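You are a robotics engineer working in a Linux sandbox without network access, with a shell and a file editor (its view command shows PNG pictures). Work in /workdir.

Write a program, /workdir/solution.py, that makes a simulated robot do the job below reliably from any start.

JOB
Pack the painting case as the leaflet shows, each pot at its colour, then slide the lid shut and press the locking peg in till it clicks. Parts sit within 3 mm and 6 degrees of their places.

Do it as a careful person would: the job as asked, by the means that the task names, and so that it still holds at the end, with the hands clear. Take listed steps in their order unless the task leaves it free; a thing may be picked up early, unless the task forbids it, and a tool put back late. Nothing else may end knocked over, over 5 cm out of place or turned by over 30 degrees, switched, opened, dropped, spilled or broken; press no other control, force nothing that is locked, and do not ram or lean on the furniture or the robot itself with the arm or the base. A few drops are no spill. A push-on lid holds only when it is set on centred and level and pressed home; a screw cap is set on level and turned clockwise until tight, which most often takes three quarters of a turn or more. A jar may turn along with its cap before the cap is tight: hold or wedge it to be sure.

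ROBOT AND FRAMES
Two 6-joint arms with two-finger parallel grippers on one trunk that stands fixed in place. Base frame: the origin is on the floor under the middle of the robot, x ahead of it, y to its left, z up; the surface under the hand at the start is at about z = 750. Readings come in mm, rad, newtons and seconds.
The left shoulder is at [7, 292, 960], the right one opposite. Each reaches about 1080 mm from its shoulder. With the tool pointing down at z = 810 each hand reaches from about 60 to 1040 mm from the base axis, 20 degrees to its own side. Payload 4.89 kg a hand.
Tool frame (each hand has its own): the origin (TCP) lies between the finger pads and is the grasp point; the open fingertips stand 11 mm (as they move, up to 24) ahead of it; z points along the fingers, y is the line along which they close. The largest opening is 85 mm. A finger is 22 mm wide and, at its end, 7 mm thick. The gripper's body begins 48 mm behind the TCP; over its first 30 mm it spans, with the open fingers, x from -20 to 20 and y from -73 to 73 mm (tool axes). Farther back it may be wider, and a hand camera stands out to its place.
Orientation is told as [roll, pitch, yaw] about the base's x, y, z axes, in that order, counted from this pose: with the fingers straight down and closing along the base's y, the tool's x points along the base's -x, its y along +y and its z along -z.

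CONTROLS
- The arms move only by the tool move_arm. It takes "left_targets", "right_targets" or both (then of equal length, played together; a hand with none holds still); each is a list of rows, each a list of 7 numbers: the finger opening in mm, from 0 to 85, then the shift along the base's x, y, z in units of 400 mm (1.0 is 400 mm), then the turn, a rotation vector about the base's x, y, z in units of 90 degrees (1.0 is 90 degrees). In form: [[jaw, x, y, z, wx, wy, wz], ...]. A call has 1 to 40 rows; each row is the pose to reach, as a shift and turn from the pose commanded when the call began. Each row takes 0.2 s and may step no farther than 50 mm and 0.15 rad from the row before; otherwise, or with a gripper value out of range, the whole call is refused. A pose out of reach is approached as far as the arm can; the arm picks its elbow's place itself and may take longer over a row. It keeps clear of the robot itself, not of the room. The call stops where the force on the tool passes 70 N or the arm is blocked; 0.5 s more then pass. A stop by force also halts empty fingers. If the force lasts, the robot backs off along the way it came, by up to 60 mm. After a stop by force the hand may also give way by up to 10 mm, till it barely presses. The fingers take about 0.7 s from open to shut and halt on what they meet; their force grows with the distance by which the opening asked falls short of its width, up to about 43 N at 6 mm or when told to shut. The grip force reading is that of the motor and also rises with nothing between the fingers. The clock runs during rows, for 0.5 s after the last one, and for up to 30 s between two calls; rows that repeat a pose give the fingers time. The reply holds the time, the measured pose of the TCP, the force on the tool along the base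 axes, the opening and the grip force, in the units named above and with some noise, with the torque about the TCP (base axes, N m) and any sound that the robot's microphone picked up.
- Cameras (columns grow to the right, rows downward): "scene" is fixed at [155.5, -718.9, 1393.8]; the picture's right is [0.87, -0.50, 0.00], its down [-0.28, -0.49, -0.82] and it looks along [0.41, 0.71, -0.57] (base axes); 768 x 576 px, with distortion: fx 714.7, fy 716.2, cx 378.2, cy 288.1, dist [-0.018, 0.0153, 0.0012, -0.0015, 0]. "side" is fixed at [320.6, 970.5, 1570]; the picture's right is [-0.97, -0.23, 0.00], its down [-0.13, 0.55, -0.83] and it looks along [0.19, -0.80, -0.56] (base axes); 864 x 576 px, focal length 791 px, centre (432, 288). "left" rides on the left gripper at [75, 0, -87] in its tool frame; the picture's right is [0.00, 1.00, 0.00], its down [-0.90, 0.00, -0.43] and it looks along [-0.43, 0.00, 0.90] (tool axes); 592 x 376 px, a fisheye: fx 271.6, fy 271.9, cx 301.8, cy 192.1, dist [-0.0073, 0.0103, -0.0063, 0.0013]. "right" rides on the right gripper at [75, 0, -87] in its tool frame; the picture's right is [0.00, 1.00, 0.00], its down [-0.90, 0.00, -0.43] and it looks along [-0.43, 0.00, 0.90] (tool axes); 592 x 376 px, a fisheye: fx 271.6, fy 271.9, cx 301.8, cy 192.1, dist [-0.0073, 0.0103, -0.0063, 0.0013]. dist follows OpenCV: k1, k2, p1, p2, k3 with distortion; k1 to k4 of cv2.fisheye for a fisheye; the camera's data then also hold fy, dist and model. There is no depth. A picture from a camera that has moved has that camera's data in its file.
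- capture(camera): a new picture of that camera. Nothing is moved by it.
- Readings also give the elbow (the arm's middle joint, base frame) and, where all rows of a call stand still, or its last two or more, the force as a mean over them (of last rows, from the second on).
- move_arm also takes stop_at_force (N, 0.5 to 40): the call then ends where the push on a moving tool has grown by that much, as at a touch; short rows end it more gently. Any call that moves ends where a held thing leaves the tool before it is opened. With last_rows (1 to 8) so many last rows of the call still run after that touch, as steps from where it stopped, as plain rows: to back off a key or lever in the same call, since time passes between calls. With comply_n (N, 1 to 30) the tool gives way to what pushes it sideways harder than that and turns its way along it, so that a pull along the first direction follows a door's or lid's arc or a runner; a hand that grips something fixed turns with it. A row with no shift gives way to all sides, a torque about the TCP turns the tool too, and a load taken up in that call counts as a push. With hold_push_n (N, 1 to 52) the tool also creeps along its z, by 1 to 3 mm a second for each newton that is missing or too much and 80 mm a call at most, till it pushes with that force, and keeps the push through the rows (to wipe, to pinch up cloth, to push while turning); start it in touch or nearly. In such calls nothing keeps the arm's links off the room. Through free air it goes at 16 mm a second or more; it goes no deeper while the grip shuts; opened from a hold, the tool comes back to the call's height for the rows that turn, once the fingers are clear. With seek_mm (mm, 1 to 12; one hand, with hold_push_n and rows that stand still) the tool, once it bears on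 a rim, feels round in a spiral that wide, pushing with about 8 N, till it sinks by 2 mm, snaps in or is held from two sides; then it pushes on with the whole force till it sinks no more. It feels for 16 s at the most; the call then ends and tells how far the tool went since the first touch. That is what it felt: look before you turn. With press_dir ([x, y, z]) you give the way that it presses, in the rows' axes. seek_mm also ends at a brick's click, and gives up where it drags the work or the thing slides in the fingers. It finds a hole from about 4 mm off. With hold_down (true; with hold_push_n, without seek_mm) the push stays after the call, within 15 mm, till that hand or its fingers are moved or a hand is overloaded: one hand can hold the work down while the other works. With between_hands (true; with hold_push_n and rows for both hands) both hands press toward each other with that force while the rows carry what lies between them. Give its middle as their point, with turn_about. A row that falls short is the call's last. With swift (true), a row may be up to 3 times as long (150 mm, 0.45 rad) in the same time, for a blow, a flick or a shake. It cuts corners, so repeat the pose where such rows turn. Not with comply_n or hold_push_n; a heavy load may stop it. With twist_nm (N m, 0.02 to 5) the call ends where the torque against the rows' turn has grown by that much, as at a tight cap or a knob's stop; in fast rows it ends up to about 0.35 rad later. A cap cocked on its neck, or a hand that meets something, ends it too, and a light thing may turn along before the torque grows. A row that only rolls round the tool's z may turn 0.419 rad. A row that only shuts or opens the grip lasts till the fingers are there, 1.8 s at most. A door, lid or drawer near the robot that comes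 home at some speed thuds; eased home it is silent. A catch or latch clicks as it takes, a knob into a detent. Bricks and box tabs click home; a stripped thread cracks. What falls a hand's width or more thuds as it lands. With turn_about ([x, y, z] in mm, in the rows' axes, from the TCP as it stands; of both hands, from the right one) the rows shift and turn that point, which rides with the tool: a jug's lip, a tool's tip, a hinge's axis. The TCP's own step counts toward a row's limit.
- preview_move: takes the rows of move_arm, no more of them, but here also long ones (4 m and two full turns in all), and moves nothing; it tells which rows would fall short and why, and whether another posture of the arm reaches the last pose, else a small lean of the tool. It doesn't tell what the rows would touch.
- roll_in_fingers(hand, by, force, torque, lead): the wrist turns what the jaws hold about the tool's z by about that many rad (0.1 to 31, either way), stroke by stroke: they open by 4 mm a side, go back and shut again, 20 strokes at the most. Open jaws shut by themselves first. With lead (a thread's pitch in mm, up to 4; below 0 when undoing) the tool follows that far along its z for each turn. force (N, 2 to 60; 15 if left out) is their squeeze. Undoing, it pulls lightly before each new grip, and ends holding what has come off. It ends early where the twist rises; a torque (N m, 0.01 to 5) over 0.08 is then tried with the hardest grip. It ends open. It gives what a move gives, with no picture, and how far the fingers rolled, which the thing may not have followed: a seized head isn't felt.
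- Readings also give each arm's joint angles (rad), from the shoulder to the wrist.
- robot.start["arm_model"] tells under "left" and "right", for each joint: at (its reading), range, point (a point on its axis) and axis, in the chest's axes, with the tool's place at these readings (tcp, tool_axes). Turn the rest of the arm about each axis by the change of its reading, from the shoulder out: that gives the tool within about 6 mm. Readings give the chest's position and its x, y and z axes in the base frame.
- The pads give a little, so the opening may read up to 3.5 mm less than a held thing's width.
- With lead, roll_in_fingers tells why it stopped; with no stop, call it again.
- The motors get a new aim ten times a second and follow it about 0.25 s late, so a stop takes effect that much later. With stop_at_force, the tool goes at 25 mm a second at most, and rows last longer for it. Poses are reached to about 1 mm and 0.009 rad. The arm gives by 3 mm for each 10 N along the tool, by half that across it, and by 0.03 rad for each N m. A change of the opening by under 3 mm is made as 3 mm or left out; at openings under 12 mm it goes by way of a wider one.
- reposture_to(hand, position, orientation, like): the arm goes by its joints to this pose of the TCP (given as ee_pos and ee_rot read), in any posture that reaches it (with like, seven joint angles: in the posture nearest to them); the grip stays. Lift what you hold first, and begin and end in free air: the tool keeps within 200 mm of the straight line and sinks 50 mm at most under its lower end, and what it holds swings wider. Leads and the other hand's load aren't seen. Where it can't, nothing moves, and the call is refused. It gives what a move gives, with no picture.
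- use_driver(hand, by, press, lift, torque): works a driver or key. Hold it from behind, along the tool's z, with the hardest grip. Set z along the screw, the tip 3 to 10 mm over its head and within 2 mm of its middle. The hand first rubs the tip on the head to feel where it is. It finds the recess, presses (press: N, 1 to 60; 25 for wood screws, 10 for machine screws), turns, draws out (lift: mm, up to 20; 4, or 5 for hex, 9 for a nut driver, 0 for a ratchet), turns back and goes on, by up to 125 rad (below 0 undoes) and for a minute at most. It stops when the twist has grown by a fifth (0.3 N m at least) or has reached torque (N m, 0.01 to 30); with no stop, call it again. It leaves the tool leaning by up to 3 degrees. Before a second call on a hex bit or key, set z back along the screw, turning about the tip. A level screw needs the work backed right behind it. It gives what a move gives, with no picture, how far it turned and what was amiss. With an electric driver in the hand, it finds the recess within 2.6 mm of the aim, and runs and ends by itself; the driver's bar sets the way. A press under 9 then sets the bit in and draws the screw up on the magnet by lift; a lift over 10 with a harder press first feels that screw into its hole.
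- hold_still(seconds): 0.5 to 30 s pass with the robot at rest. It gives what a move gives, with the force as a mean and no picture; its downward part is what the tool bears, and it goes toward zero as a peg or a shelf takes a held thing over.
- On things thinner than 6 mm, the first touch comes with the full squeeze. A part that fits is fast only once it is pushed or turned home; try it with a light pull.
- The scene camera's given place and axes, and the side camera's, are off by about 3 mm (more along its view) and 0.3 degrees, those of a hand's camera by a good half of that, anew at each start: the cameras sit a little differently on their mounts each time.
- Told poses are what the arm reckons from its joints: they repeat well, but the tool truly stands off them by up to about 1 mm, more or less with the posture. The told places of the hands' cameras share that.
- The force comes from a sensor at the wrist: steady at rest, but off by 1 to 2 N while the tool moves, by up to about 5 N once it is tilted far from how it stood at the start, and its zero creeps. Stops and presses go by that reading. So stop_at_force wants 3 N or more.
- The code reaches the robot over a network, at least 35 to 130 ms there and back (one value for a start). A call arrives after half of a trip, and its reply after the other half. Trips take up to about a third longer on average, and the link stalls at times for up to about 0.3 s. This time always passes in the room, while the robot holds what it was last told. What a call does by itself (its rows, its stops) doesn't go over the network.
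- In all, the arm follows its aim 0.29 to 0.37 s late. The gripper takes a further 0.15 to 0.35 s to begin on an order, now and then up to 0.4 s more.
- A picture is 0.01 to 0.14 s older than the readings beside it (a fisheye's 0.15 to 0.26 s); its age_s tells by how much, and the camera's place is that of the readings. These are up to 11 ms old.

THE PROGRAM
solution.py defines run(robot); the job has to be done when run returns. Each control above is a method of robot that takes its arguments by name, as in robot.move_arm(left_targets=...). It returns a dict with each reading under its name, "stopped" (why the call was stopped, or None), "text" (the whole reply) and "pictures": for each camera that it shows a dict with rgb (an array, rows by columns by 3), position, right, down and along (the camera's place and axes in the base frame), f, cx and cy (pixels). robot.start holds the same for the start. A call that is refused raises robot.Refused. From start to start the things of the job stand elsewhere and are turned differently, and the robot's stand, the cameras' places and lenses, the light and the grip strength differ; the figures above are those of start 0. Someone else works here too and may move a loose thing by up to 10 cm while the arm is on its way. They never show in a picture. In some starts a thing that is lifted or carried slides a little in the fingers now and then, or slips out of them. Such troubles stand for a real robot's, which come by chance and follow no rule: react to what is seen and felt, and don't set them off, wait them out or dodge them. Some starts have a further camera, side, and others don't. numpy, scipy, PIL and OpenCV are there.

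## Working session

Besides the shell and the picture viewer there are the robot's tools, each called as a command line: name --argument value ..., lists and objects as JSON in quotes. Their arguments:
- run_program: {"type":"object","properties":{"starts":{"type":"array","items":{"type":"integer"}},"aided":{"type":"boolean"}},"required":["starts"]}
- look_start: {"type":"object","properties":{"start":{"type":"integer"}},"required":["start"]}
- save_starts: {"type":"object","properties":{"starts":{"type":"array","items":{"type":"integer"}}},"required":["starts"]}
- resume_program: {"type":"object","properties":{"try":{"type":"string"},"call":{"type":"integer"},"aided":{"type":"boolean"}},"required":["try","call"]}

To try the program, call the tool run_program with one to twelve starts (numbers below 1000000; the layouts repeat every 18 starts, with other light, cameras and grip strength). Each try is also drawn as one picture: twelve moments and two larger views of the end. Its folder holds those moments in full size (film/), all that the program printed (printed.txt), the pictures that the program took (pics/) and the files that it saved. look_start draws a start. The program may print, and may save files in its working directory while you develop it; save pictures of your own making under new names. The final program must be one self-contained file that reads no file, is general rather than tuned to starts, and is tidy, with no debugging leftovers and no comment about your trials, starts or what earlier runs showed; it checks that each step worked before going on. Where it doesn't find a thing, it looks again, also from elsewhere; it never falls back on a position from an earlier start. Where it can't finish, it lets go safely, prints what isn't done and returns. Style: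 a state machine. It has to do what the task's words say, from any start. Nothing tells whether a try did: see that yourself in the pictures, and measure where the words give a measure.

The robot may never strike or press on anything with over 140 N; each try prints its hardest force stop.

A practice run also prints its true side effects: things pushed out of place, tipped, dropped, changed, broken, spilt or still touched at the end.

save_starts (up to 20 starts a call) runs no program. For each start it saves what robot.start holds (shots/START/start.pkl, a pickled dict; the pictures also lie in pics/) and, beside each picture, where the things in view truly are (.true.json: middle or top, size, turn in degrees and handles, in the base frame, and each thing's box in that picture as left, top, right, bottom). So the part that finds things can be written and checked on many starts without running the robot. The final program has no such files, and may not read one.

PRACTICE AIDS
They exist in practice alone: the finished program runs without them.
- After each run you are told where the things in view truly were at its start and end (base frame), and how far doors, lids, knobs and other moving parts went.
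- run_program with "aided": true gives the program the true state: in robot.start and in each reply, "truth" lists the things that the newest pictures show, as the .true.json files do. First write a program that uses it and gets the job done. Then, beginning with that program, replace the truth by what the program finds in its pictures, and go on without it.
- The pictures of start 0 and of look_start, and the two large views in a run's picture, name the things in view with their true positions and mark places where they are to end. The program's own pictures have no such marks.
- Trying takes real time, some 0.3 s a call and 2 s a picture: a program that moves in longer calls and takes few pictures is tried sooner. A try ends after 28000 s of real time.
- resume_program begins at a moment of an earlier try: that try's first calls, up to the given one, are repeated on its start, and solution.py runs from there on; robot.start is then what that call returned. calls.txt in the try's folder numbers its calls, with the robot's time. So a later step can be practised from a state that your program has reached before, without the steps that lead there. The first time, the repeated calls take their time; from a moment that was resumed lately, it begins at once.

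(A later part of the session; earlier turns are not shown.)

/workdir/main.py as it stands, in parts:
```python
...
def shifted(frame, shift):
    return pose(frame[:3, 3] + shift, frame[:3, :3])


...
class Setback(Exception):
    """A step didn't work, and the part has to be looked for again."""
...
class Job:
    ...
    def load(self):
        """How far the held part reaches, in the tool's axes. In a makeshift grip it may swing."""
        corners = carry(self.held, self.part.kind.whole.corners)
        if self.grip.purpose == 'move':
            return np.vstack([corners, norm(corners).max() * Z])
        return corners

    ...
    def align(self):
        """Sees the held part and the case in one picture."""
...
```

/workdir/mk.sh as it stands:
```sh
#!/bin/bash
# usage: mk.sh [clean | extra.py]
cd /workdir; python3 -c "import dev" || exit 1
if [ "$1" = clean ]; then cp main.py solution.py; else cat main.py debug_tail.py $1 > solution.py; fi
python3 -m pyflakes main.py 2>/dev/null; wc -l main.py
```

run_program --starts '[71,72,73,74,75,76,77,78]'

```text
start 71: the program ran to its end; ended at 657 s after 355 calls; force stops 0; side effects: none; picture: runs/031_start71/film.png
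truly, at the start (base frame, mm): notched rib middle [630.0, 175.0, 772.0], turned -90.0 degrees; notched rib middle [630.0, 225.0, 772.0], turned -90.0 degrees; blank candle middle [447.0, 229.0, 778.0], turned 0.0 degrees; blank candle middle [499.0, 229.0, 778.0], turned 0.0 degrees; kit brush middle [685.0, -264.0, 777.0], turned 180.0 degrees; red paint pot middle [528.0, -340.0, 774.0], turned -108.0 degrees; green paint pot middle [623.0, -175.0, 774.0], turned 51.0 degrees; blue paint pot middle [650.0, -361.0, 774.0], turned 174.0 degrees; yellow paint pot middle [570.0, -225.0, 774.0], turned 137.0 degrees; sliding lid middle [470.0, -33.0, 777.0], turned -90.0 degrees; locking peg middle [503.0, -241.0, 775.0], turned 79.0 degrees; painting case middle [615.0, -19.0, 783.0], turned -90.0 degrees; case kit board middle [570.0, -15.0, 764.0], turned -90.0 degrees; case leaflet middle [863.0, -96.0, 883.0], turned -91.0 degrees
truly, at the end (base frame, mm): notched rib middle [615.0, -85.0, 777.0], turned -90.0 degrees; notched rib middle [615.0, -19.0, 777.0], turned -90.0 degrees; blank candle middle [581.0, -55.0, 784.0], turned -180.0 degrees; blank candle middle [650.0, -55.0, 784.0], turned 0.0 degrees; kit brush middle [615.0, -53.0, 785.0], turned -180.0 degrees; red paint pot middle [639.0, 79.0, 779.0], turned -103.0 degrees; green paint pot middle [639.0, 45.0, 779.0], turned 52.0 degrees; blue paint pot middle [591.0, 79.0, 779.0], turned -141.0 degrees; yellow paint pot middle [591.0, 45.0, 779.0], turned 141.0 degrees; sliding lid middle [615.0, -20.0, 808.0], turned -90.0 degrees; locking peg middle [615.0, -134.0, 802.0], turned -82.0 degrees; painting case middle [615.0, -17.0, 783.0], turned -90.0 degrees; case kit board middle [570.0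, -14.0, 764.0], turned -90.0 degrees; tea towel middle [822.0, 600.0, 753.0], its own corners [[936.0, 767.0, 751.0], [931.0, 765.0, 753.0], [932.0, 758.0, 754.0], [932.0, 754.0, 756.0]], 26% lying open; case leaflet middle [863.0, -96.0, 883.0], turned -91.0 degrees
29 rib: it slipped out of the fingers
85 blue pot: it slipped out of the fingers
226 candle: it slipped out of the fingers
316 peg: it slipped out of the fingers
327 peg: it slipped out of the fingers
355 The case is packed, shut and locked.
calls 355 cpu 36

start 72: the program ran to its end; ended at 915 s after 474 calls; force stops 0; side effects: none; picture: runs/031_start72/film.png
truly, at the start (base frame, mm): notched rib middle [680.0, 125.0, 772.0], turned -90.0 degrees; notched rib middle [680.0, 175.0, 772.0], turned -90.0 degrees; blank candle middle [497.0, 179.0, 778.0], turned 0.0 degrees; blank candle middle [549.0, 179.0, 778.0], turned 0.0 degrees; kit brush middle [736.0, -314.0, 777.0], turned -180.0 degrees; red paint pot middle [556.0, -358.0, 774.0], turned 57.0 degrees; green paint pot middle [607.0, -299.0, 774.0], turned 102.0 degrees; blue paint pot middle [657.0, -366.0, 774.0], turned 55.0 degrees; yellow paint pot middle [568.0, -241.0, 774.0], turned -89.0 degrees; sliding lid middle [520.0, -83.0, 777.0], turned -90.0 degrees; locking peg middle [485.0, -259.0, 775.0], turned 177.0 degrees; painting case middle [665.0, -69.0, 783.0], turned -90.0 degrees; case kit board middle [620.0, -65.0, 764.0], turned -90.0 degrees; case leaflet middle [945.0, -114.0, 883.0], turned -99.0 degrees
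truly, at the end (base frame, mm): notched rib middle [666.0, -134.0, 777.0], turned -90.0 degrees; notched rib middle [666.0, -68.0, 777.0], turned -90.0 degrees; blank candle middle [631.0, -105.0, 784.0], turned -180.0 degrees; blank candle middle [700.0, -104.0, 784.0], turned -180.0 degrees; kit brush middle [666.0, -102.0, 785.0], turned -180.0 degrees; red paint pot middle [690.0, 30.0, 779.0], turned 56.0 degrees; green paint pot middle [690.0, -4.0, 779.0], turned 170.0 degrees; blue paint pot middle [642.0, 30.0, 779.0], turned 56.0 degrees; yellow paint pot middle [642.0, -4.0, 779.0], turned -91.0 degrees; sliding lid middle [666.0, -69.0, 808.0], turned -90.0 degrees; locking peg middle [666.0, -183.0, 802.0], turned 159.0 degrees; painting case middle [666.0, -66.0, 783.0], turned -90.0 degrees; case kit board middle [620.0, -63.0, 764.0], turned -90.0 degrees; tea towel middle [871.0, 550.0, 753.0], its own corners [[985.0, 717.0, 751.0], [981.0, 716.0, 753.0], [982.0, 709.0, 754.0], [982.0, 704.0, 756.0]], 26% lying open
317 candle: it slipped out of the fingers
397 peg: it is not where it was last seen
474 The case is packed, shut and locked.
calls 474 cpu 59

start 73: the program ran to its end; ended at 687 s after 356 calls; force stops 0; side effects: none; picture: runs/031_start73/film.png
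truly, at the start (base frame, mm): notched rib middle [580.0, 175.0, 772.0], turned -90.0 degrees; notched rib middle [580.0, 225.0, 772.0], turned -90.0 degrees; blank candle middle [397.0, 229.0, 778.0], turned 0.0 degrees; blank candle middle [449.0, 229.0, 778.0], turned 0.0 degrees; kit brush middle [635.0, -264.0, 777.0], turned 180.0 degrees; red paint pot middle [458.0, -283.0, 774.0], turned -175.0 degrees; green paint pot middle [545.0, -199.0, 774.0], turned 111.0 degrees; blue paint pot middle [550.0, -296.0, 774.0], turned -38.0 degrees; yellow paint pot middle [432.0, -180.0, 774.0], turned -107.0 degrees; sliding lid middle [389.0, 23.0, 777.0], turned -84.0 degrees; locking peg middle [365.0, -206.0, 775.0], turned 57.0 degrees; painting case middle [565.0, -19.0, 783.0], turned -90.0 degrees; case kit board middle [520.0, -15.0, 764.0], turned -90.0 degrees; case leaflet middle [811.0, -95.0, 883.0], turned -88.0 degrees
truly, at the end (base frame, mm): notched rib middle [565.0, -85.0, 777.0], turned -90.0 degrees; notched rib middle [564.0, -18.0, 777.0], turned -90.0 degrees; blank candle middle [529.0, -55.0, 784.0], turned 0.0 degrees; blank candle middle [599.0, -54.0, 784.0], turned 0.0 degrees; kit brush middle [564.0, -52.0, 785.0], turned -180.0 degrees; red paint pot middle [588.0, 80.0, 779.0], turned -170.0 degrees; green paint pot middle [589.0, 46.0, 779.0], turned -53.0 degrees; blue paint pot middle [540.0, 79.0, 779.0], turned -38.0 degrees; yellow paint pot middle [540.0, 46.0, 779.0], turned -107.0 degrees; sliding lid middle [564.0, -19.0, 808.0], turned -90.0 degrees; locking peg middle [565.0, -133.0, 802.0], turned 57.0 degrees; painting case middle [564.0, -16.0, 783.0], turned -90.0 degrees; case kit board middle [520.0, -13.0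, 764.0], turned -90.0 degrees; tea towel middle [772.0, 600.0, 753.0], its own corners [[886.0, 767.0, 751.0], [881.0, 765.0, 753.0], [882.0, 758.0, 754.0], [882.0, 754.0, 756.0]], 26% lying open; case leaflet middle [811.0, -95.0, 883.0], turned -88.0 degrees
78 red pot: it slipped out of the fingers
313 peg: the fingers met something on their way down
356 The case is packed, shut and locked.
calls 356 cpu 35

start 74: the program ran to its end; ended at 429 s after 243 calls; force stops 0; side effects: none; picture: runs/031_start74/film.png
truly, at the start (base frame, mm): notched rib middle [580.0, 125.0, 772.0], turned -90.0 degrees; notched rib middle [580.0, 175.0, 772.0], turned -90.0 degrees; blank candle middle [397.0, 179.0, 778.0], turned 0.0 degrees; blank candle middle [449.0, 179.0, 778.0], turned 0.0 degrees; kit brush middle [636.0, -314.0, 777.0], turned -180.0 degrees; red paint pot middle [546.0, -410.0, 774.0], turned 34.0 degrees; green paint pot middle [597.0, -257.0, 774.0], turned 46.0 degrees; blue paint pot middle [585.0, -334.0, 774.0], turned -12.0 degrees; yellow paint pot middle [533.0, -291.0, 774.0], turned 77.0 degrees; sliding lid middle [420.0, -83.0, 777.0], turned -90.0 degrees; locking peg middle [454.0, -316.0, 775.0], turned 39.0 degrees; painting case middle [565.0, -69.0, 783.0], turned -90.0 degrees; case kit board middle [520.0, -65.0, 764.0], turned -90.0 degrees; case leaflet middle [849.0, -52.0, 883.0], turned -80.0 degrees
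truly, at the end (base frame, mm): notched rib middle [565.0, -134.0, 777.0], turned -90.0 degrees; notched rib middle [564.0, -69.0, 777.0], turned -90.0 degrees; blank candle middle [529.0, -105.0, 784.0], turned 1.0 degrees; blank candle middle [600.0, -104.0, 784.0], turned 0.0 degrees; kit brush middle [565.0, -103.0, 785.0], turned -179.0 degrees; red paint pot middle [589.0, 29.0, 779.0], turned 34.0 degrees; green paint pot middle [589.0, -4.0, 779.0], turned 46.0 degrees; blue paint pot middle [541.0, 29.0, 779.0], turned 12.0 degrees; yellow paint pot middle [541.0, -4.0, 779.0], turned 78.0 degrees; sliding lid middle [565.0, -70.0, 808.0], turned -90.0 degrees; locking peg middle [565.0, -183.0, 802.0], turned 39.0 degrees; painting case middle [565.0, -66.0, 783.0], turned -90.0 degrees; case kit board middle [520.0, -63.0, 764.0], turned -90.0 degrees; tea towel middle [771.0, 550.0, 753.0], its own corners [[885.0, 717.0, 751.0], [881.0, 715.0, 753.0], [882.0, 709.0, 754.0], [882.0, 704.0, 756.0]], 26% lying open
243 The case is packed, shut and locked.
calls 243 cpu 21

start 75: the program ran to its end; ended at 608 s after 334 calls; force stops 0; side effects: none; picture: runs/031_start75/film.png
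truly, at the start (base frame, mm): notched rib middle [730.0, 175.0, 772.0], turned -90.0 degrees; notched rib middle [730.0, 225.0, 772.0], turned -90.0 degrees; blank candle middle [547.0, 229.0, 778.0], turned 0.0 degrees; blank candle middle [599.0, 229.0, 778.0], turned 0.0 degrees; kit brush middle [786.0, -264.0, 777.0], turned -180.0 degrees; red paint pot middle [656.0, -291.0, 774.0], turned 165.0 degrees; green paint pot middle [698.0, -180.0, 774.0], turned 142.0 degrees; blue paint pot middle [715.0, -275.0, 774.0], turned -90.0 degrees; yellow paint pot middle [647.0, -246.0, 774.0], turned 98.0 degrees; sliding lid middle [570.0, -33.0, 777.0], turned -90.0 degrees; locking peg middle [586.0, -186.0, 775.0], turned 17.0 degrees; painting case middle [715.0, -19.0, 783.0], turned -90.0 degrees; case kit board middle [670.0, -15.0, 764.0], turned -90.0 degrees; case leaflet middle [975.0, -62.0, 883.0], turned -96.0 degrees
truly, at the end (base frame, mm): notched rib middle [715.0, -85.0, 777.0], turned -90.0 degrees; notched rib middle [715.0, -18.0, 777.0], turned -90.0 degrees; blank candle middle [681.0, -55.0, 784.0], turned -180.0 degrees; blank candle middle [751.0, -54.0, 784.0], turned 0.0 degrees; kit brush middle [715.0, -53.0, 785.0], turned 0.0 degrees; red paint pot middle [739.0, 80.0, 779.0], turned 166.0 degrees; green paint pot middle [739.0, 45.0, 779.0], turned 142.0 degrees; blue paint pot middle [691.0, 79.0, 779.0], turned -85.0 degrees; yellow paint pot middle [691.0, 45.0, 779.0], turned 24.0 degrees; sliding lid middle [715.0, -20.0, 808.0], turned -90.0 degrees; locking peg middle [715.0, -134.0, 802.0], turned 16.0 degrees; painting case middle [715.0, -17.0, 783.0], turned -90.0 degrees; case kit board middle [670.0, -13.0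, 764.0], turned -90.0 degrees; tea towel middle [921.0, 600.0, 753.0], its own corners [[1035.0, 767.0, 751.0], [1031.0, 766.0, 753.0], [1032.0, 759.0, 754.0], [1032.0, 754.0, 756.0]], 26% lying open
76 blue pot: it is not where it was last seen
133 yellow pot: it is caught in the case
228 candle: the fingers met something on their way down
334 The case is packed, shut and locked.
calls 334 cpu 50

start 76: the program ran to its end; ended at 439 s after 246 calls; force stops 0; side effects: none; picture: runs/031_start76/film.png
truly, at the start (base frame, mm): notched rib middle [730.0, 125.0, 772.0], turned -90.0 degrees; notched rib middle [730.0, 175.0, 772.0], turned -90.0 degrees; blank candle middle [547.0, 179.0, 778.0], turned 0.0 degrees; blank candle middle [599.0, 179.0, 778.0], turned 0.0 degrees; kit brush middle [786.0, -314.0, 777.0], turned -180.0 degrees; red paint pot middle [590.0, -327.0, 774.0], turned -164.0 degrees; green paint pot middle [690.0, -241.0, 774.0], turned 51.0 degrees; blue paint pot middle [719.0, -424.0, 774.0], turned 149.0 degrees; yellow paint pot middle [613.0, -238.0, 774.0], turned 16.0 degrees; sliding lid middle [570.0, -83.0, 777.0], turned -90.0 degrees; locking peg middle [491.0, -289.0, 766.0], turned -7.0 degrees; case kit board middle [670.0, -65.0, 764.0], turned -90.0 degrees; painting case middle [715.0, -69.0, 783.0], turned -90.0 degrees
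truly, at the end (base frame, mm): notched rib middle [715.0, -134.0, 777.0], turned -90.0 degrees; notched rib middle [715.0, -68.0, 777.0], turned -90.0 degrees; blank candle middle [681.0, -104.0, 784.0], turned -180.0 degrees; blank candle middle [750.0, -105.0, 784.0], turned -180.0 degrees; kit brush middle [715.0, -103.0, 785.0], turned -180.0 degrees; red paint pot middle [738.0, 29.0, 779.0], turned -164.0 degrees; green paint pot middle [739.0, -4.0, 779.0], turned 52.0 degrees; blue paint pot middle [690.0, 30.0, 779.0], turned 148.0 degrees; yellow paint pot middle [691.0, -5.0, 779.0], turned 16.0 degrees; sliding lid middle [715.0, -70.0, 808.0], turned -90.0 degrees; locking peg middle [716.0, -183.0, 803.0], turned 102.0 degrees; painting case middle [715.0, -66.0, 783.0], turned -90.0 degrees; case kit board middle [670.0, -63.0, 764.0], turned -90.0 degrees; tea towel middle [921.0, 550.0, 753.0], its own corners [[1035.0, 717.0, 751.0], [1031.0, 716.0, 753.0], [1032.0, 709.0, 754.0], [1032.0, 704.0, 756.0]], 26% lying open
29 rib: it slipped out of the fingers
246 The case is packed, shut and locked.
calls 246 cpu 23

start 77: the program ran to its end; ended at 201 s after 113 calls; force stops 0; side effects: case pot red on the floor; picture: runs/031_start77/film.png
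truly, at the start (base frame, mm): notched rib middle [630.0, 175.0, 772.0], turned -90.0 degrees; notched rib middle [630.0, 225.0, 772.0], turned -90.0 degrees; blank candle middle [447.0, 229.0, 778.0], turned 0.0 degrees; blank candle middle [499.0, 229.0, 778.0], turned 0.0 degrees; kit brush middle [686.0, -264.0, 777.0], turned -180.0 degrees; red paint pot middle [501.0, -353.0, 774.0], turned -174.0 degrees; green paint pot middle [569.0, -174.0, 774.0], turned -109.0 degrees; blue paint pot middle [653.0, -304.0, 774.0], turned 175.0 degrees; yellow paint pot middle [491.0, -261.0, 774.0], turned -134.0 degrees; sliding lid middle [470.0, -33.0, 777.0], turned -90.0 degrees; locking peg middle [423.0, -212.0, 775.0], turned -151.0 degrees; painting case middle [615.0, -19.0, 783.0], turned -90.0 degrees; case kit board middle [570.0, -15.0, 764.0], turned -90.0 degrees
truly, at the end (base frame, mm): notched rib middle [615.0, -87.0, 777.0], turned -90.0 degrees; notched rib middle [614.0, -21.0, 777.0], turned -90.0 degrees; blank candle middle [447.0, 229.0, 778.0], turned 0.0 degrees; blank candle middle [499.0, 229.0, 778.0], turned 0.0 degrees; kit brush middle [686.0, -264.0, 777.0], turned -180.0 degrees; red paint pot middle [198.0, -478.0, 15.0], turned -109.0 degrees; green paint pot middle [569.0, -174.0, 774.0], turned -109.0 degrees; blue paint pot middle [590.0, 77.0, 779.0], turned 175.0 degrees; yellow paint pot middle [491.0, -261.0, 774.0], turned -134.0 degrees; sliding lid middle [470.0, -33.0, 777.0], turned -90.0 degrees; locking peg middle [423.0, -212.0, 775.0], turned -151.0 degrees; painting case middle [614.0, -19.0, 783.0], turned -90.0 degrees; case kit board middle [570.0, -15.0, 764.0], turned -90.0 degrees; tea towel middle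 [821.0, 600.0, 753.0], its own corners [[935.0, 767.0, 751.0], [931.0, 765.0, 753.0], [932.0, 759.0, 754.0], [932.0, 754.0, 756.0]], 26% lying open
59 blue pot: it is not where it was last seen
110 Stopping: the red pot was not found
113 Not in place: red pot, yellow pot, green pot, candle, candle, brush, lid, peg
calls 113 cpu 17

start 78: the program ran to its end; ended at 455 s after 238 calls; force stops 0; side effects: none; picture: runs/031_start78/film.png
truly, at the start (base frame, mm): notched rib middle [530.0, 75.0, 772.0], turned -90.0 degrees; notched rib middle [530.0, 125.0, 772.0], turned -90.0 degrees; blank candle middle [347.0, 129.0, 778.0], turned 0.0 degrees; blank candle middle [399.0, 129.0, 778.0], turned 0.0 degrees; kit brush middle [586.0, -364.0, 777.0], turned -180.0 degrees; red paint pot middle [492.0, -371.0, 774.0], turned 4.0 degrees; green paint pot middle [524.0, -278.0, 774.0], turned -177.0 degrees; blue paint pot middle [552.0, -466.0, 774.0], turned 115.0 degrees; yellow paint pot middle [435.0, -322.0, 774.0], turned -22.0 degrees; sliding lid middle [370.0, -133.0, 777.0], turned -90.0 degrees; locking peg middle [327.0, -334.0, 775.0], turned 25.0 degrees; painting case middle [515.0, -119.0, 783.0], turned -90.0 degrees; case leaflet middle [787.0, -69.0, 883.0], turned -87.0 degrees; case kit board middle [470.0, -115.0, 764.0], turned -90.0 degrees
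truly, at the end (base frame, mm): notched rib middle [515.0, -184.0, 777.0], turned -90.0 degrees; notched rib middle [515.0, -118.0, 777.0], turned -90.0 degrees; blank candle middle [481.0, -155.0, 784.0], turned -179.0 degrees; blank candle middle [551.0, -155.0, 784.0], turned 0.0 degrees; kit brush middle [515.0, -153.0, 785.0], turned 1.0 degrees; red paint pot middle [538.0, -21.0, 779.0], turned 5.0 degrees; green paint pot middle [539.0, -55.0, 779.0], turned -176.0 degrees; blue paint pot middle [490.0, -20.0, 779.0], turned 116.0 degrees; yellow paint pot middle [491.0, -54.0, 779.0], turned -22.0 degrees; sliding lid middle [515.0, -120.0, 808.0], turned -90.0 degrees; locking peg middle [515.0, -233.0, 802.0], turned 28.0 degrees; painting case middle [515.0, -116.0, 783.0], turned -90.0 degrees; case kit board middle [470.0, -113.0, 764.0], turned -90.0 degrees; tea towel middle [721.0, 500.0, 753.0], its own corners [[836.0, 667.0, 751.0], [831.0, 665.0, 753.0], [832.0, 659.0, 754.0], [832.0, 654.0, 756.0]], 26% lying open
238 The case is packed, shut and locked.
calls 238 cpu 25
```

```bash
cd /workdir && python3 drops.py 031 | cut -c1-260; grep -n -A28 "> locate peg" runs/031_start76/log.txt | tail -42 | cut -c1-230
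```

```text
03171 rib real #32x1 ('0.79', [14, 194, 13], 'zz', '1.', 'xz', '-0.') 
03171 blue pot  #78x1 ('0.83', [-14, -184, 14], 'zz', '0.06', 'xz', '-1.') ['set_down']
03171 blue pot real #88x1 ('0.87', [-28, -170, 15], 'zz', '0.08', 'xz', '-1.') ['set_down', 'set_down']
03171 red pot  #145x1 ('0.85', [-74, -298, 15], 'zz', '1.', 'xz', '0.') 
03171 yellow pot  #172x1 ('0.75', [-47, -203, 14], 'zz', '1.', 'xz', '-0.01') 
03171 candle real #230x1 ('0.88', [-167, 248, 20], 'zz', '-0.02', 'xz', '-0.98') 
03171 lid  #277x1 ('0.79', [-8, -230, 25], 'zz', '0.98', 'xz', '-0.') 
03171 peg  #309x1 ('0.86', [-106, -221, 16], 'zz', '1.', 'xz', '-0.') 
03171 peg real #319x1 ('0.84', [-163, -258, 9], 'zz', '-0.', 'xz', '-1.') 
03171 peg real #330x1 ('0.89', [-68, -164, 8], 'zz', '-0.02', 'xz', '-1.') 
03172 yellow pot  #98x1 ('0.74', [-24, -19, 19], 'zz', '1.', 'xz', '-0.') 
03172 green pot  #131x2 ('0.7', [28, 61, 23], 'zz', '0.42', 'xz', '-0.83') ['set_down', 'set_down']
03172 candle  #199x1 ('0.84', [34, -25, 25], 'zz', '0.01', 'xz', '-1.') ['set_down']
03172 candle  #250x2 ('0.91', [-37, 7, 28], 'zz', '-0.08', 'xz', '-0.99') ['set_down']
03172 candle real #321x1 ('0.84', [37, -43, 25], 'zz', '-0.02', 'xz', '-0.98') ['set_down']
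03172 peg  #395x1 ('0.15', [-2, -128, 15], 'zz', '1.', 'xz', '0.01') ['set_down', 'set_down']
03173 red pot real #81x1 ('0.84', [-100, -252, 16], 'zz', '1.', 'xz', '-0.') 
03173 green pot  #124x1 ('0.82', [26, -46, 18], 'zz', '0.06', 'xz', '-1.') ['set_down', 'set_down']
03173 candle  #204x1 ('0.86', [-35, -27, 25], 'zz', '0.02', 'xz', '-0.96') ['set_down']
03173 lid  #271x1 ('0.78', [-176, 41, 10], 'zz', '1.', 'xz', '-0.01') 
03173 peg  #304x1 ('0.87', [-3, -213, 16], 'zz', '-0.99', 'xz', '-0.03') ['the fingers met someth', 'set_down']
03174 blue pot  #68x1 ('0.82', [16, -211, 14], 'zz', '1.', 'xz', '0.01') 
03174 candle  #157x1 ('0.91', [-166, 246, 18], 'zz', '-0.', 'xz', '-1.') 
03174 brush  #187x1 ('0.79', [-44, -216, 6], 'zz', '-0.03', 'xz', '-0.96') 
03175 rib  #35x1 ('0.83', [15, 87, 42], 'zz', '0.91', 'xz', '-0.42') 
03175 yellow pot  #121x1 ('0.8', [35, -47, 19], 'zz', '0.07', 'xz', '-1.') ['it is caught in the ca', 'drag', 'set_down', 'set_down']
03175 candle  #221x1 ('0.88', [-115, 231, 18], 'zz', '-0.', 'xz', '-1.') ['the fingers met someth']
03175 brush  #275x1 ('0.84', [46, -179, 24], 'zz', '0.33', 'xz', '-0.94') 
03176 rib real #32x1 ('0.8', [15, 194, 14], 'zz', '1.', 'xz', '-0.') 
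03176 candle  #139x1 ('0.9', [-54, 192, 11], 'zz', '-0.01', 'xz', '-0.97') 
03176 peg  #221x2 ('0.75', [-204, -250, 8], 'zz', '-0.04', 'xz', '-1.') 
03177 red pot  #89x11 None 
03178 rib  #35x1 ('0.79', [18, 66, 36], 'zz', '-0.08', 'xz', '0.34') ['set_down']
03178 brush  #193x1 ('0.79', [-1, -37, 26], 'zz', '-0.01', 'xz', '-1.') 
470-  #216 378.6 r5 p[-223.67 -223.15   89.86] r[ -0.17   1.2  -90.01] F[0.2, 0.6, -0.7] T[-0.09, 0.04, -0.01] w14.8   
471-  #217 380.1 r1 p[-223.07 -223.15  111.06] r[ -0.17   1.2  -90.01] F[0.1, 0.3, -0.7] T[-0.04, 0.03, -0.02] w24.4   
472-  #218 381.4 r1 p[-223.07 -223.15  111.06] r[ -0.17   1.2  -90.01] F[0.1, 0.6, -0.9] T[-0.09, 0.02, -0.01] w0.0   
473-!! INJECTED peg 4 24
474-> recover peg 
475-  #219 382.9 r1 p[-223.07 -223.15  111.06] r[ -0.17   1.2  -90.01] F[0.0, 0.1, -0.7] T[-0.02, 0.01, -0.02] w20.0   
476-  #220 386.8 r16 p[-169.17 -223.25  214.76] r[0.29 0.23 0.  ] F[-0.3, 0.5, -0.4] T[-0.1, -0.04, 0.0] w85.2   
477-  #221 capture right 
478-    best brass 1 2 0.33 [-201.53 -257.06   10.7 ] z[-0.04  0.    1.  ] x[ 1.   -0.02  0.04]
479-> search peg 
480-  #222 388.6 r5 p[-169.57 -240.15  214.66] r[0.29 0.23 0.  ] F[-0.4, 0.8, -0.5] T[-0.11, -0.04, 0.01] w85.2   
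481-  #223 capture right 
482-    best brass 1 2 0.58 [-199.45 -257.58   12.39] z[ 0.02  0.03 -1.  ] x[1.   0.05 0.02]
483:> locate peg 
484-  #224 393.2 r19 p[-144.47 -221.85  130.46] r[  1.72 -27.9  -90.7 ] F[-0.6, 2.8, 0.2] T[-0.35, -0.03, 0.0] w85.2   
485-  #225 capture right 
486-    best brass 1 3 0.85 [-206.96 -257.      0.28] z[ 0.59 -0.81 -0.01] x[-0.01  0.01 -1.  ]
487-  #226 399.0 r25 p[-172.67 -268.55  104.26] r[15.53 -3.09 63.88] F[1.0, 0.3, -0.5] T[-0.04, 0.15, 0.04] w29.2   
488-  #227 402.5 r14 p[-183.87 -288.05   93.16] r[  0.29 -30.48 125.71] F[2.5, -1.2, -0.4] T[0.17, 0.28, 0.12] w29.2   
489-  #228 capture right 
490-    best brass 2 5 0.75 [-203.79 -250.29    8.09] z[ 0.57 -0.82 -0.04] x[-0.04  0.01 -1.  ]
491-> grasp peg 
492-  #229 406.7 r16 p[-193.77 -263.05   29.46] r[  0.   -31.57 124.9 ] F[1.7, -1.5, 0.0] T[0.19, 0.17, 0.08] w29.2 {'stop_at_force': 5}  
493-  #230 408.2 r1 p[-193.77 -263.05   29.46] r[  0.   -31.57 124.9 ] F[2.0, -1.5, 0.1] T[0.19, 0.19, 0.1] w14.8   
494-> lift peg 
495-> align peg 
496-  #231 410.0 r6 p[-194.37 -263.15   96.26] r[  0.   -31.57 124.9 ] F[1.7, -1.4, -1.1] T[0.2, 0.2, 0.06] w14.8   
497-  #232 415.5 r24 p[ -48.17 -222.45   97.56] r[ 44.29  31.51 -23.03] F[1.4, -3.5, -0.2] T[0.34, 0.03, 0.19] w14.8   
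498-  #233 418.6 r12 p[   1.03 -209.05   98.06] r[ -0.4   60.62 -90.3 ] F[2.0, -5.0, -0.2] T[0.38, 0.04, 0.33] w14.8   
499-  #234 capture right 
500-    fit brass 0.47 [-0.06  0.46 -0.01] [0. 0. 0.]
501-    fit brass 0.58 [ 0.22  0.44 10.61] [ 0.   23.73  0.03]
502-    fit brass 0.48 [0.16 0.45 2.32] [ 0.   11.83  0.05]
503-    fit brass 0.56 [0.01 0.4  7.38] [ 0.   12.84  0.04]
504-    fit brass 0.77 [0.27 0.41 9.05] [ 0.   28.65  0.06]
505-    fit brass 0.72 [-0.23  0.42  4.59] [0.   1.65 0.03]
506-    fit pink 0.79 [-0.45  1.46 -0.  ] [-0.   -0.    0.17]
507-> insert peg 
508-  #235 419.6 r1 p[   1.49 -210.32  105.36] r[ -0.29  60.62 -90.3 ] F[1.8, -4.2, -0.9] T[0.42, 0.03, 0.3] w14.8   
509-  #236 421.1 r4 p[   0.59 -141.12   87.06] r[  0.57  55.92 -89.32] F[2.1, -4.5, 0.1] T[0.35, 0.07, 0.36] w14.8   
510-  #237 424.0 r10 p[   0.59 -141.12   65.46] r[  0.63  56.21 -89.32] F[2.1, -3.9, 0.7] T[0.32, 0.02, 0.26] w14.8 {'stop_at_force': 7} stopped in row 10 (right hand): the force on  
511-> press_peg peg 
```

save_starts --starts '[1000,1001,1002,1003,1004,1005,1006,1007,1008,1009,1010,1011,1012,1013,1014,1015,1016,1017,1018,1019]'

```text
shots/1000: start.pkl, pics/000_scene.true.json, pics/000_right.true.json, pics/000_left.true.json, pics/000_side.true.json
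shots/1001: start.pkl, pics/000_scene.true.json, pics/000_right.true.json, pics/000_left.true.json, pics/000_side.true.json
shots/1002: start.pkl, pics/000_scene.true.json, pics/000_right.true.json, pics/000_left.true.json, pics/000_side.true.json
shots/1003: start.pkl, pics/000_scene.true.json, pics/000_right.true.json, pics/000_left.true.json, pics/000_side.true.json
shots/1004: start.pkl, pics/000_scene.true.json, pics/000_right.true.json, pics/000_left.true.json, pics/000_side.true.json
shots/1005: start.pkl, pics/000_scene.true.json, pics/000_right.true.json, pics/000_left.true.json, pics/000_side.true.json
shots/1006: start.pkl, pics/000_scene.true.json, pics/000_right.true.json, pics/000_left.true.json, pics/000_side.true.json
shots/1007: start.pkl, pics/000_scene.true.json, pics/000_right.true.json, pics/000_left.true.json, pics/000_side.true.json
shots/1008: start.pkl, pics/000_scene.true.json, pics/000_right.true.json, pics/000_left.true.json, pics/000_side.true.json
shots/1009: start.pkl, pics/000_scene.true.json, pics/000_right.true.json, pics/000_left.true.json, pics/000_side.true.json
shots/1010: start.pkl, pics/000_scene.true.json, pics/000_right.true.json, pics/000_left.true.json, pics/000_side.true.json
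shots/1011: start.pkl, pics/000_scene.true.json, pics/000_right.true.json, pics/000_left.true.json, pics/000_side.true.json
shots/1012: start.pkl, pics/000_scene.true.json, pics/000_right.true.json, pics/000_left.true.json, pics/000_side.true.json
shots/1013: start.pkl, pics/000_scene.true.json, pics/000_right.true.json, pics/000_left.true.json, pics/000_side.true.json
shots/1014: start.pkl, pics/000_scene.true.json, pics/000_right.true.json, pics/000_left.true.json, pics/000_side.true.json
shots/1015: start.pkl, pics/000_scene.true.json, pics/000_right.true.json, pics/000_left.true.json, pics/000_side.true.json
shots/1016: start.pkl, pics/000_scene.true.json, pics/000_right.true.json, pics/000_left.true.json, pics/000_side.true.json
shots/1017: start.pkl, pics/000_scene.true.json, pics/000_right.true.json, pics/000_left.true.json, pics/000_side.true.json
shots/1018: start.pkl, pics/000_scene.true.json, pics/000_right.true.json, pics/000_left.true.json, pics/000_side.true.json
shots/1019: start.pkl, pics/000_scene.true.json, pics/000_right.true.json, pics/000_left.true.json, pics/000_side.true.json
```

```bash
cd /workdir && tail -22 runs/031_start76/log.txt | cut -c1-250; cat > cat_starts.py <<'E'
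import glob,json,sys,numpy as np
def things(d):
    out={}
    for f in glob.glob(d+'/pics/*true.json'):
        j=json.load(open(f)); j=j if isinstance(j,list) else j.get('things',[])
        for t in j: out[(t['name'],tuple(t['centre']) if 'centre' in t else 0)]=t
    return list(out.values())
if __name__=='__main__':
  lo,hi=int(sys.argv[1]),int(sys.argv[2])
  for d in sorted(glob.glob('shots/*'),key=lambda s:int(s.split('/')[1])):
    n=int(d.split('/')[1])
    if not lo<=n<=hi: continue
    T=things(d); case=np.array([t for t in T if t['name']=='painting case'][0]['centre']); odd=[]
    base=things(f'shots/{n%18}'); 
    for t in T:
        if not any(k in t['name'] for k in('rib','candle','brush','pot','lid','peg')) or 'centre' not in t: continue
        r=np.array(t['centre'])-case
        nominal={'notched rib':[(15,194),(15,244)],'blank candle':[(-168,248),(-116,248)],'kit brush':[(70.5,-245)],'sliding lid':[(-145,-14)]}.get(t['name'])
        off=min(np.hypot(*(r[:2]-q)) for q in nominal) if nominal else 0
        z={'notched rib':-11,'blank candle':-5,'kit brush':-6,'sliding lid':-6,'locking peg':-8}.get(t['name'],-9)
        tilt=t.get('tilt',0); nt=90 if t['name'] in('blank candle','kit brush') else 0
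        if off>4 or abs(r[2]-z)>1.5 or min(abs(tilt-nt),tilt)>4: odd.append((t['name'],r.round().tolist(),t['yaw'],tilt))
    print(n,len([t for t in T if any(k in t['name'] for k in('rib','candle','brush','paint pot','sliding lid','peg'))]),odd)
E
python3 cat_starts.py 0 2000
```

```text
    fit pink 0.79 [-0.45  1.46 -0.  ] [-0.   -0.    0.17]
> insert peg 
  #235 419.6 r1 p[   1.49 -210.32  105.36] r[ -0.29  60.62 -90.3 ] F[1.8, -4.2, -0.9] T[0.42, 0.03, 0.3] w14.8   
  #236 421.1 r4 p[   0.59 -141.12   87.06] r[  0.57  55.92 -89.32] F[2.1, -4.5, 0.1] T[0.35, 0.07, 0.36] w14.8   
  #237 424.0 r10 p[   0.59 -141.12   65.46] r[  0.63  56.21 -89.32] F[2.1, -3.9, 0.7] T[0.32, 0.02, 0.26] w14.8 {'stop_at_force': 7} stopped in row 10 (right hand): the force on  
> press_peg peg 
  #238 426.9 r12 p[   1.09 -141.42   60.96] r[  0.29  56.61 -89.32] F[0.9, -3.0, 3.6] T[0.37, 0.12, 0.34] w14.8 {'stop_at_force': 26} stopped in row 12 (right hand): the force on  ['heard: snap']
  #239 428.2 r1 p[   1.19 -141.62   60.36] r[ -0.17  55.98 -89.78] F[2.1, -4.4, 0.7] T[0.34, 0.07, 0.31] w22.8   
  #240 429.5 r3 p[   0.39 -171.02   79.36] r[  0.    55.98 -89.67] F[1.6, -3.8, -0.2] T[0.36, 0.04, 0.26] w22.4   
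> check peg 
  #241 430.4 r1 p[  -0.61 -171.32   88.66] r[  0.17  55.52 -89.5 ] F[2.0, -3.6, -0.5] T[0.39, 0.07, 0.31] w22.4   
  #242 433.4 r12 p[   0.39 -101.82   99.06] r[  0.17  -0.57 -90.01] F[-0.2, 0.6, -0.2] T[-0.08, -0.03, -0.01] w84.8   
  #243 capture right 
    fit pink 0.76 [ 0.65 -2.5   0.  ] [-0.   -0.    0.14]
    fit brass 0.79 [-0.49 -0.76 -0.01] [0.12 0.06 0.04]
> note_packed peg 
> choose peg 
> finish  
  #244 434.4 r1 p[ -0.25 -99.32  99.06] r[  0.17  -0.57 -90.01] F[-0.1, 0.6, -0.1] T[-0.09, -0.01, -0.01] w84.8   
  #245 437.7 r13 p[ -60.35 -370.22  219.46] r[ 0.17 -0.29 -0.4 ] F[0.5, 0.9, -0.6] T[-0.14, 0.08, 0.0] w84.8   
  #246 438.6 l1 p[-61.85 369.38 218.66] r[ 0.29 -0.11 -0.17] F[-0.9, 1.6, 0.9] T[-0.23, -0.12, 0.0] w85.2   
!! The case is packed, shut and locked.
0 11 []
1 11 [('sliding lid', [-176.0, 42.0, -6.0], -84.0, 0)]
2 11 []
3 11 []
4 11 [('locking peg', [-224.0, -220.0, -17.0], -7.0, 0)]
5 11 []
6 11 []
7 11 []
8 11 [('locking peg', [-220.0, -207.0, -17.0], 165.0, 0)]
9 11 []
10 11 []
11 11 []
12 11 [('locking peg', [-145.0, -201.0, -6.0], -90.0, 0)]
13 11 []
14 11 []
15 11 []
16 11 [('sliding lid', [-160.0, 29.0, -6.0], 90.0, 0)]
17 11 []
1000 11 []
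1001 11 []
1002 11 [('locking peg', [-145.0, -201.0, -6.0], -90.0, 0)]
1003 11 []
1004 11 []
1005 11 []
1006 11 [('sliding lid', [-160.0, 29.0, -6.0], 90.0, 0)]
1007 11 []
1008 11 []
1009 11 [('sliding lid', [-176.0, 42.0, -6.0], -84.0, 0)]
1010 11 []
1011 11 []
1012 11 [('locking peg', [-224.0, -220.0, -17.0], -7.0, 0)]
1013 11 []
1014 11 []
1015 11 []
1016 11 [('locking peg', [-220.0, -207.0, -17.0], 165.0, 0)]
1017 11 []
1018 11 []
1019 11 []
```

```bash
cd /workdir && cat > putback.py <<'E'

def _prepare(job):
    next(job.overviews); next(job.overviews)
    done = set(); align = job.align; cal = job.calibrate; first = []
    def w():
        nxt = align()
        if job.part.kind.name not in done:
            done.add(job.part.kind.name); raise Setback('INJECTED setback')
        return nxt
    job.align = w
    def c():
        if not first: first.append(1); job.case = shifted(job.case, (25, -25, 0))
        return cal()
    job.calibrate = c
E
./mk.sh putback.py
```

```text
1819 main.py
```

run_program --starts '[80,84,88]'

```text
start 80: the program ran to its end; ended at 541 s after 269 calls; force stops 0; side effects: none; picture: runs/033_start80/film.png
truly, at the start (base frame, mm): notched rib middle [530.0, 225.0, 772.0], turned -90.0 degrees; notched rib middle [530.0, 275.0, 772.0], turned -90.0 degrees; blank candle middle [347.0, 279.0, 778.0], turned 0.0 degrees; blank candle middle [399.0, 279.0, 778.0], turned 0.0 degrees; kit brush middle [585.0, -214.0, 777.0], turned 180.0 degrees; red paint pot middle [392.0, -212.0, 774.0], turned 134.0 degrees; green paint pot middle [501.0, -131.0, 774.0], turned -46.0 degrees; blue paint pot middle [528.0, -287.0, 774.0], turned 93.0 degrees; yellow paint pot middle [396.0, -134.0, 774.0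], turned 80.0 degrees; sliding lid middle [370.0, 17.0, 777.0], turned -90.0 degrees; locking peg middle [295.0, -176.0, 766.0], turned 165.0 degrees; painting case middle [515.0, 31.0, 783.0], turned -90.0 degrees; case leaflet middle [785.0, 97.0, 883.0], turned -88.0 degrees; case kit board middle [470.0, 35.0, 764.0], turned -90.0 degrees
truly, at the end (base frame, mm): notched rib middle [448.0, 236.0, 777.0], turned -83.0 degrees; notched rib middle [457.0, 171.0, 797.0], turned -81.0 degrees; blank candle middle [251.0, 462.0, 778.0], turned 7.0 degrees; blank candle middle [397.0, 283.0, 783.0], turned 10.0 degrees; kit brush middle [551.0, 4.0, 777.0], turned -173.0 degrees; red paint pot middle [461.0, 336.0, 779.0], turned 141.0 degrees; green paint pot middle [465.0, 303.0, 779.0], turned -39.0 degrees; blue paint pot middle [413.0, 331.0, 779.0], turned 99.0 degrees; yellow paint pot middle [418.0, 297.0, 780.0], turned 87.0 degrees; sliding lid middle [308.0, 205.0, 777.0], turned -83.0 degrees; locking peg middle [284.0, -170.0, 766.0], turned 173.0 degrees; painting case middle [449.0, 238.0, 783.0], turned -83.0 degrees; case kit board middle [405.0, 236.0, 764.0], turned -83.0 degrees; tea towel middle [722.0, 650.0, 753.0], its own corners [[836.0, 817.0, 751.0], [831.0, 815.0, 753.0], [832.0, 808.0, 754.0], [832.0, 804.0, 756.0]], 26% lying open
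46 rib: INJECTED setback
59 rib: it slipped out of the fingers
148 blue pot: INJECTED setback
222 candle: INJECTED setback
224 candle: it slipped out of the fingers
234 candle: it is not where it was last seen
239 candle: the hand could not get there
244 candle: the hand could not get there
266 Stopping: the candle could not be put in its place
269 Not in place: candle, candle, brush, lid, peg
calls 269 cpu 45

start 84: the program ran to its end; ended at 585 s after 314 calls; force stops 0; side effects: none; picture: runs/033_start84/film.png
truly, at the start (base frame, mm): notched rib middle [630.0, 225.0, 772.0], turned -90.0 degrees; notched rib middle [630.0, 275.0, 772.0], turned -90.0 degrees; blank candle middle [447.0, 279.0, 778.0], turned 0.0 degrees; blank candle middle [499.0, 279.0, 778.0], turned 0.0 degrees; kit brush middle [685.0, -214.0, 777.0], turned -180.0 degrees; red paint pot middle [591.0, -303.0, 774.0], turned 139.0 degrees; green paint pot middle [642.0, -128.0, 774.0], turned 73.0 degrees; blue paint pot middle [723.0, -229.0, 774.0], turned 16.0 degrees; yellow paint pot middle [550.0, -155.0, 774.0], turned -90.0 degrees; sliding lid middle [470.0, 17.0, 777.0], turned -90.0 degrees; locking peg middle [470.0, -170.0, 777.0], turned -90.0 degrees; painting case middle [615.0, 31.0, 783.0], turned -90.0 degrees; case kit board middle [570.0, 35.0, 764.0], turned -90.0 degrees; case leaflet middle [891.0, -28.0, 883.0], turned -94.0 degrees
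truly, at the end (base frame, mm): notched rib middle [614.0, -34.0, 777.0], turned -90.0 degrees; notched rib middle [614.0, 32.0, 777.0], turned -90.0 degrees; blank candle middle [580.0, -4.0, 784.0], turned 180.0 degrees; blank candle middle [650.0, -5.0, 784.0], turned 0.0 degrees; kit brush middle [614.0, -3.0, 785.0], turned 180.0 degrees; red paint pot middle [638.0, 130.0, 779.0], turned 140.0 degrees; green paint pot middle [638.0, 96.0, 779.0], turned 73.0 degrees; blue paint pot middle [590.0, 130.0, 779.0], turned 59.0 degrees; yellow paint pot middle [590.0, 96.0, 779.0], turned -90.0 degrees; sliding lid middle [614.0, 31.0, 808.0], turned -90.0 degrees; locking peg middle [614.0, -83.0, 802.0], turned -73.0 degrees; painting case middle [614.0, 34.0, 783.0], turned -90.0 degrees; case kit board middle [570.0, 37.0, 764.0], turned -90.0 degrees; tea towel middle [821.0, 650.0, 753.0], its own corners [[935.0, 817.0, 751.0], [931.0, 815.0, 753.0], [932.0, 809.0, 754.0], [932.0, 804.0, 756.0]], 26% lying open
46 rib: INJECTED setback
47 rib: it slipped out of the fingers
96 blue pot: INJECTED setback
172 candle: INJECTED setback
219 brush: INJECTED setback
250 lid: INJECTED setback
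286 peg: INJECTED setback
314 The case is packed, shut and locked.
calls 314 cpu 31

start 88: the program ran to its end; ended at 609 s after 311 calls; force stops 0; side effects: none; picture: runs/033_start88/film.png
truly, at the start (base frame, mm): notched rib middle [630.0, 75.0, 772.0], turned -90.0 degrees; notched rib middle [630.0, 125.0, 772.0], turned -90.0 degrees; blank candle middle [447.0, 129.0, 778.0], turned 0.0 degrees; blank candle middle [499.0, 129.0, 778.0], turned 0.0 degrees; kit brush middle [686.0, -364.0, 777.0], turned -180.0 degrees; red paint pot middle [491.0, -416.0, 774.0], turned 13.0 degrees; green paint pot middle [598.0, -323.0, 774.0], turned 134.0 degrees; blue paint pot middle [587.0, -451.0, 774.0], turned 89.0 degrees; yellow paint pot middle [502.0, -265.0, 774.0], turned 26.0 degrees; sliding lid middle [455.0, -90.0, 777.0], turned 90.0 degrees; locking peg middle [451.0, -284.0, 775.0], turned -147.0 degrees; painting case middle [615.0, -119.0, 783.0], turned -90.0 degrees; case kit board middle [570.0, -115.0, 764.0], turned -90.0 degrees
truly, at the end (base frame, mm): notched rib middle [615.0, -184.0, 777.0], turned -90.0 degrees; notched rib middle [615.0, -118.0, 777.0], turned -90.0 degrees; blank candle middle [580.0, -154.0, 784.0], turned -180.0 degrees; blank candle middle [650.0, -154.0, 784.0], turned 0.0 degrees; kit brush middle [614.0, -152.0, 785.0], turned -180.0 degrees; red paint pot middle [639.0, -19.0, 779.0], turned 12.0 degrees; green paint pot middle [639.0, -54.0, 779.0], turned 134.0 degrees; blue paint pot middle [590.0, -20.0, 779.0], turned 88.0 degrees; yellow paint pot middle [590.0, -53.0, 779.0], turned 27.0 degrees; sliding lid middle [614.0, -119.0, 808.0], turned -90.0 degrees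; locking peg middle [615.0, -233.0, 802.0], turned -147.0 degrees; painting case middle [615.0, -116.0, 783.0], turned -90.0 degrees; case kit board middle [570.0, -113.0, 764.0], turned -90.0 degrees; tea towel middle [821.0, 500.0, 753.0], its own corners [[936.0, 667.0, 751.0], [931.0, 665.0, 753.0], [932.0, 659.0, 754.0], [932.0, 654.0, 756.0]], 26% lying open
46 rib: INJECTED setback
93 blue pot: INJECTED setback
167 candle: INJECTED setback
214 brush: INJECTED setback
247 lid: INJECTED setback
287 peg: INJECTED setback
311 The case is packed, shut and locked.
calls 311 cpu 26
```

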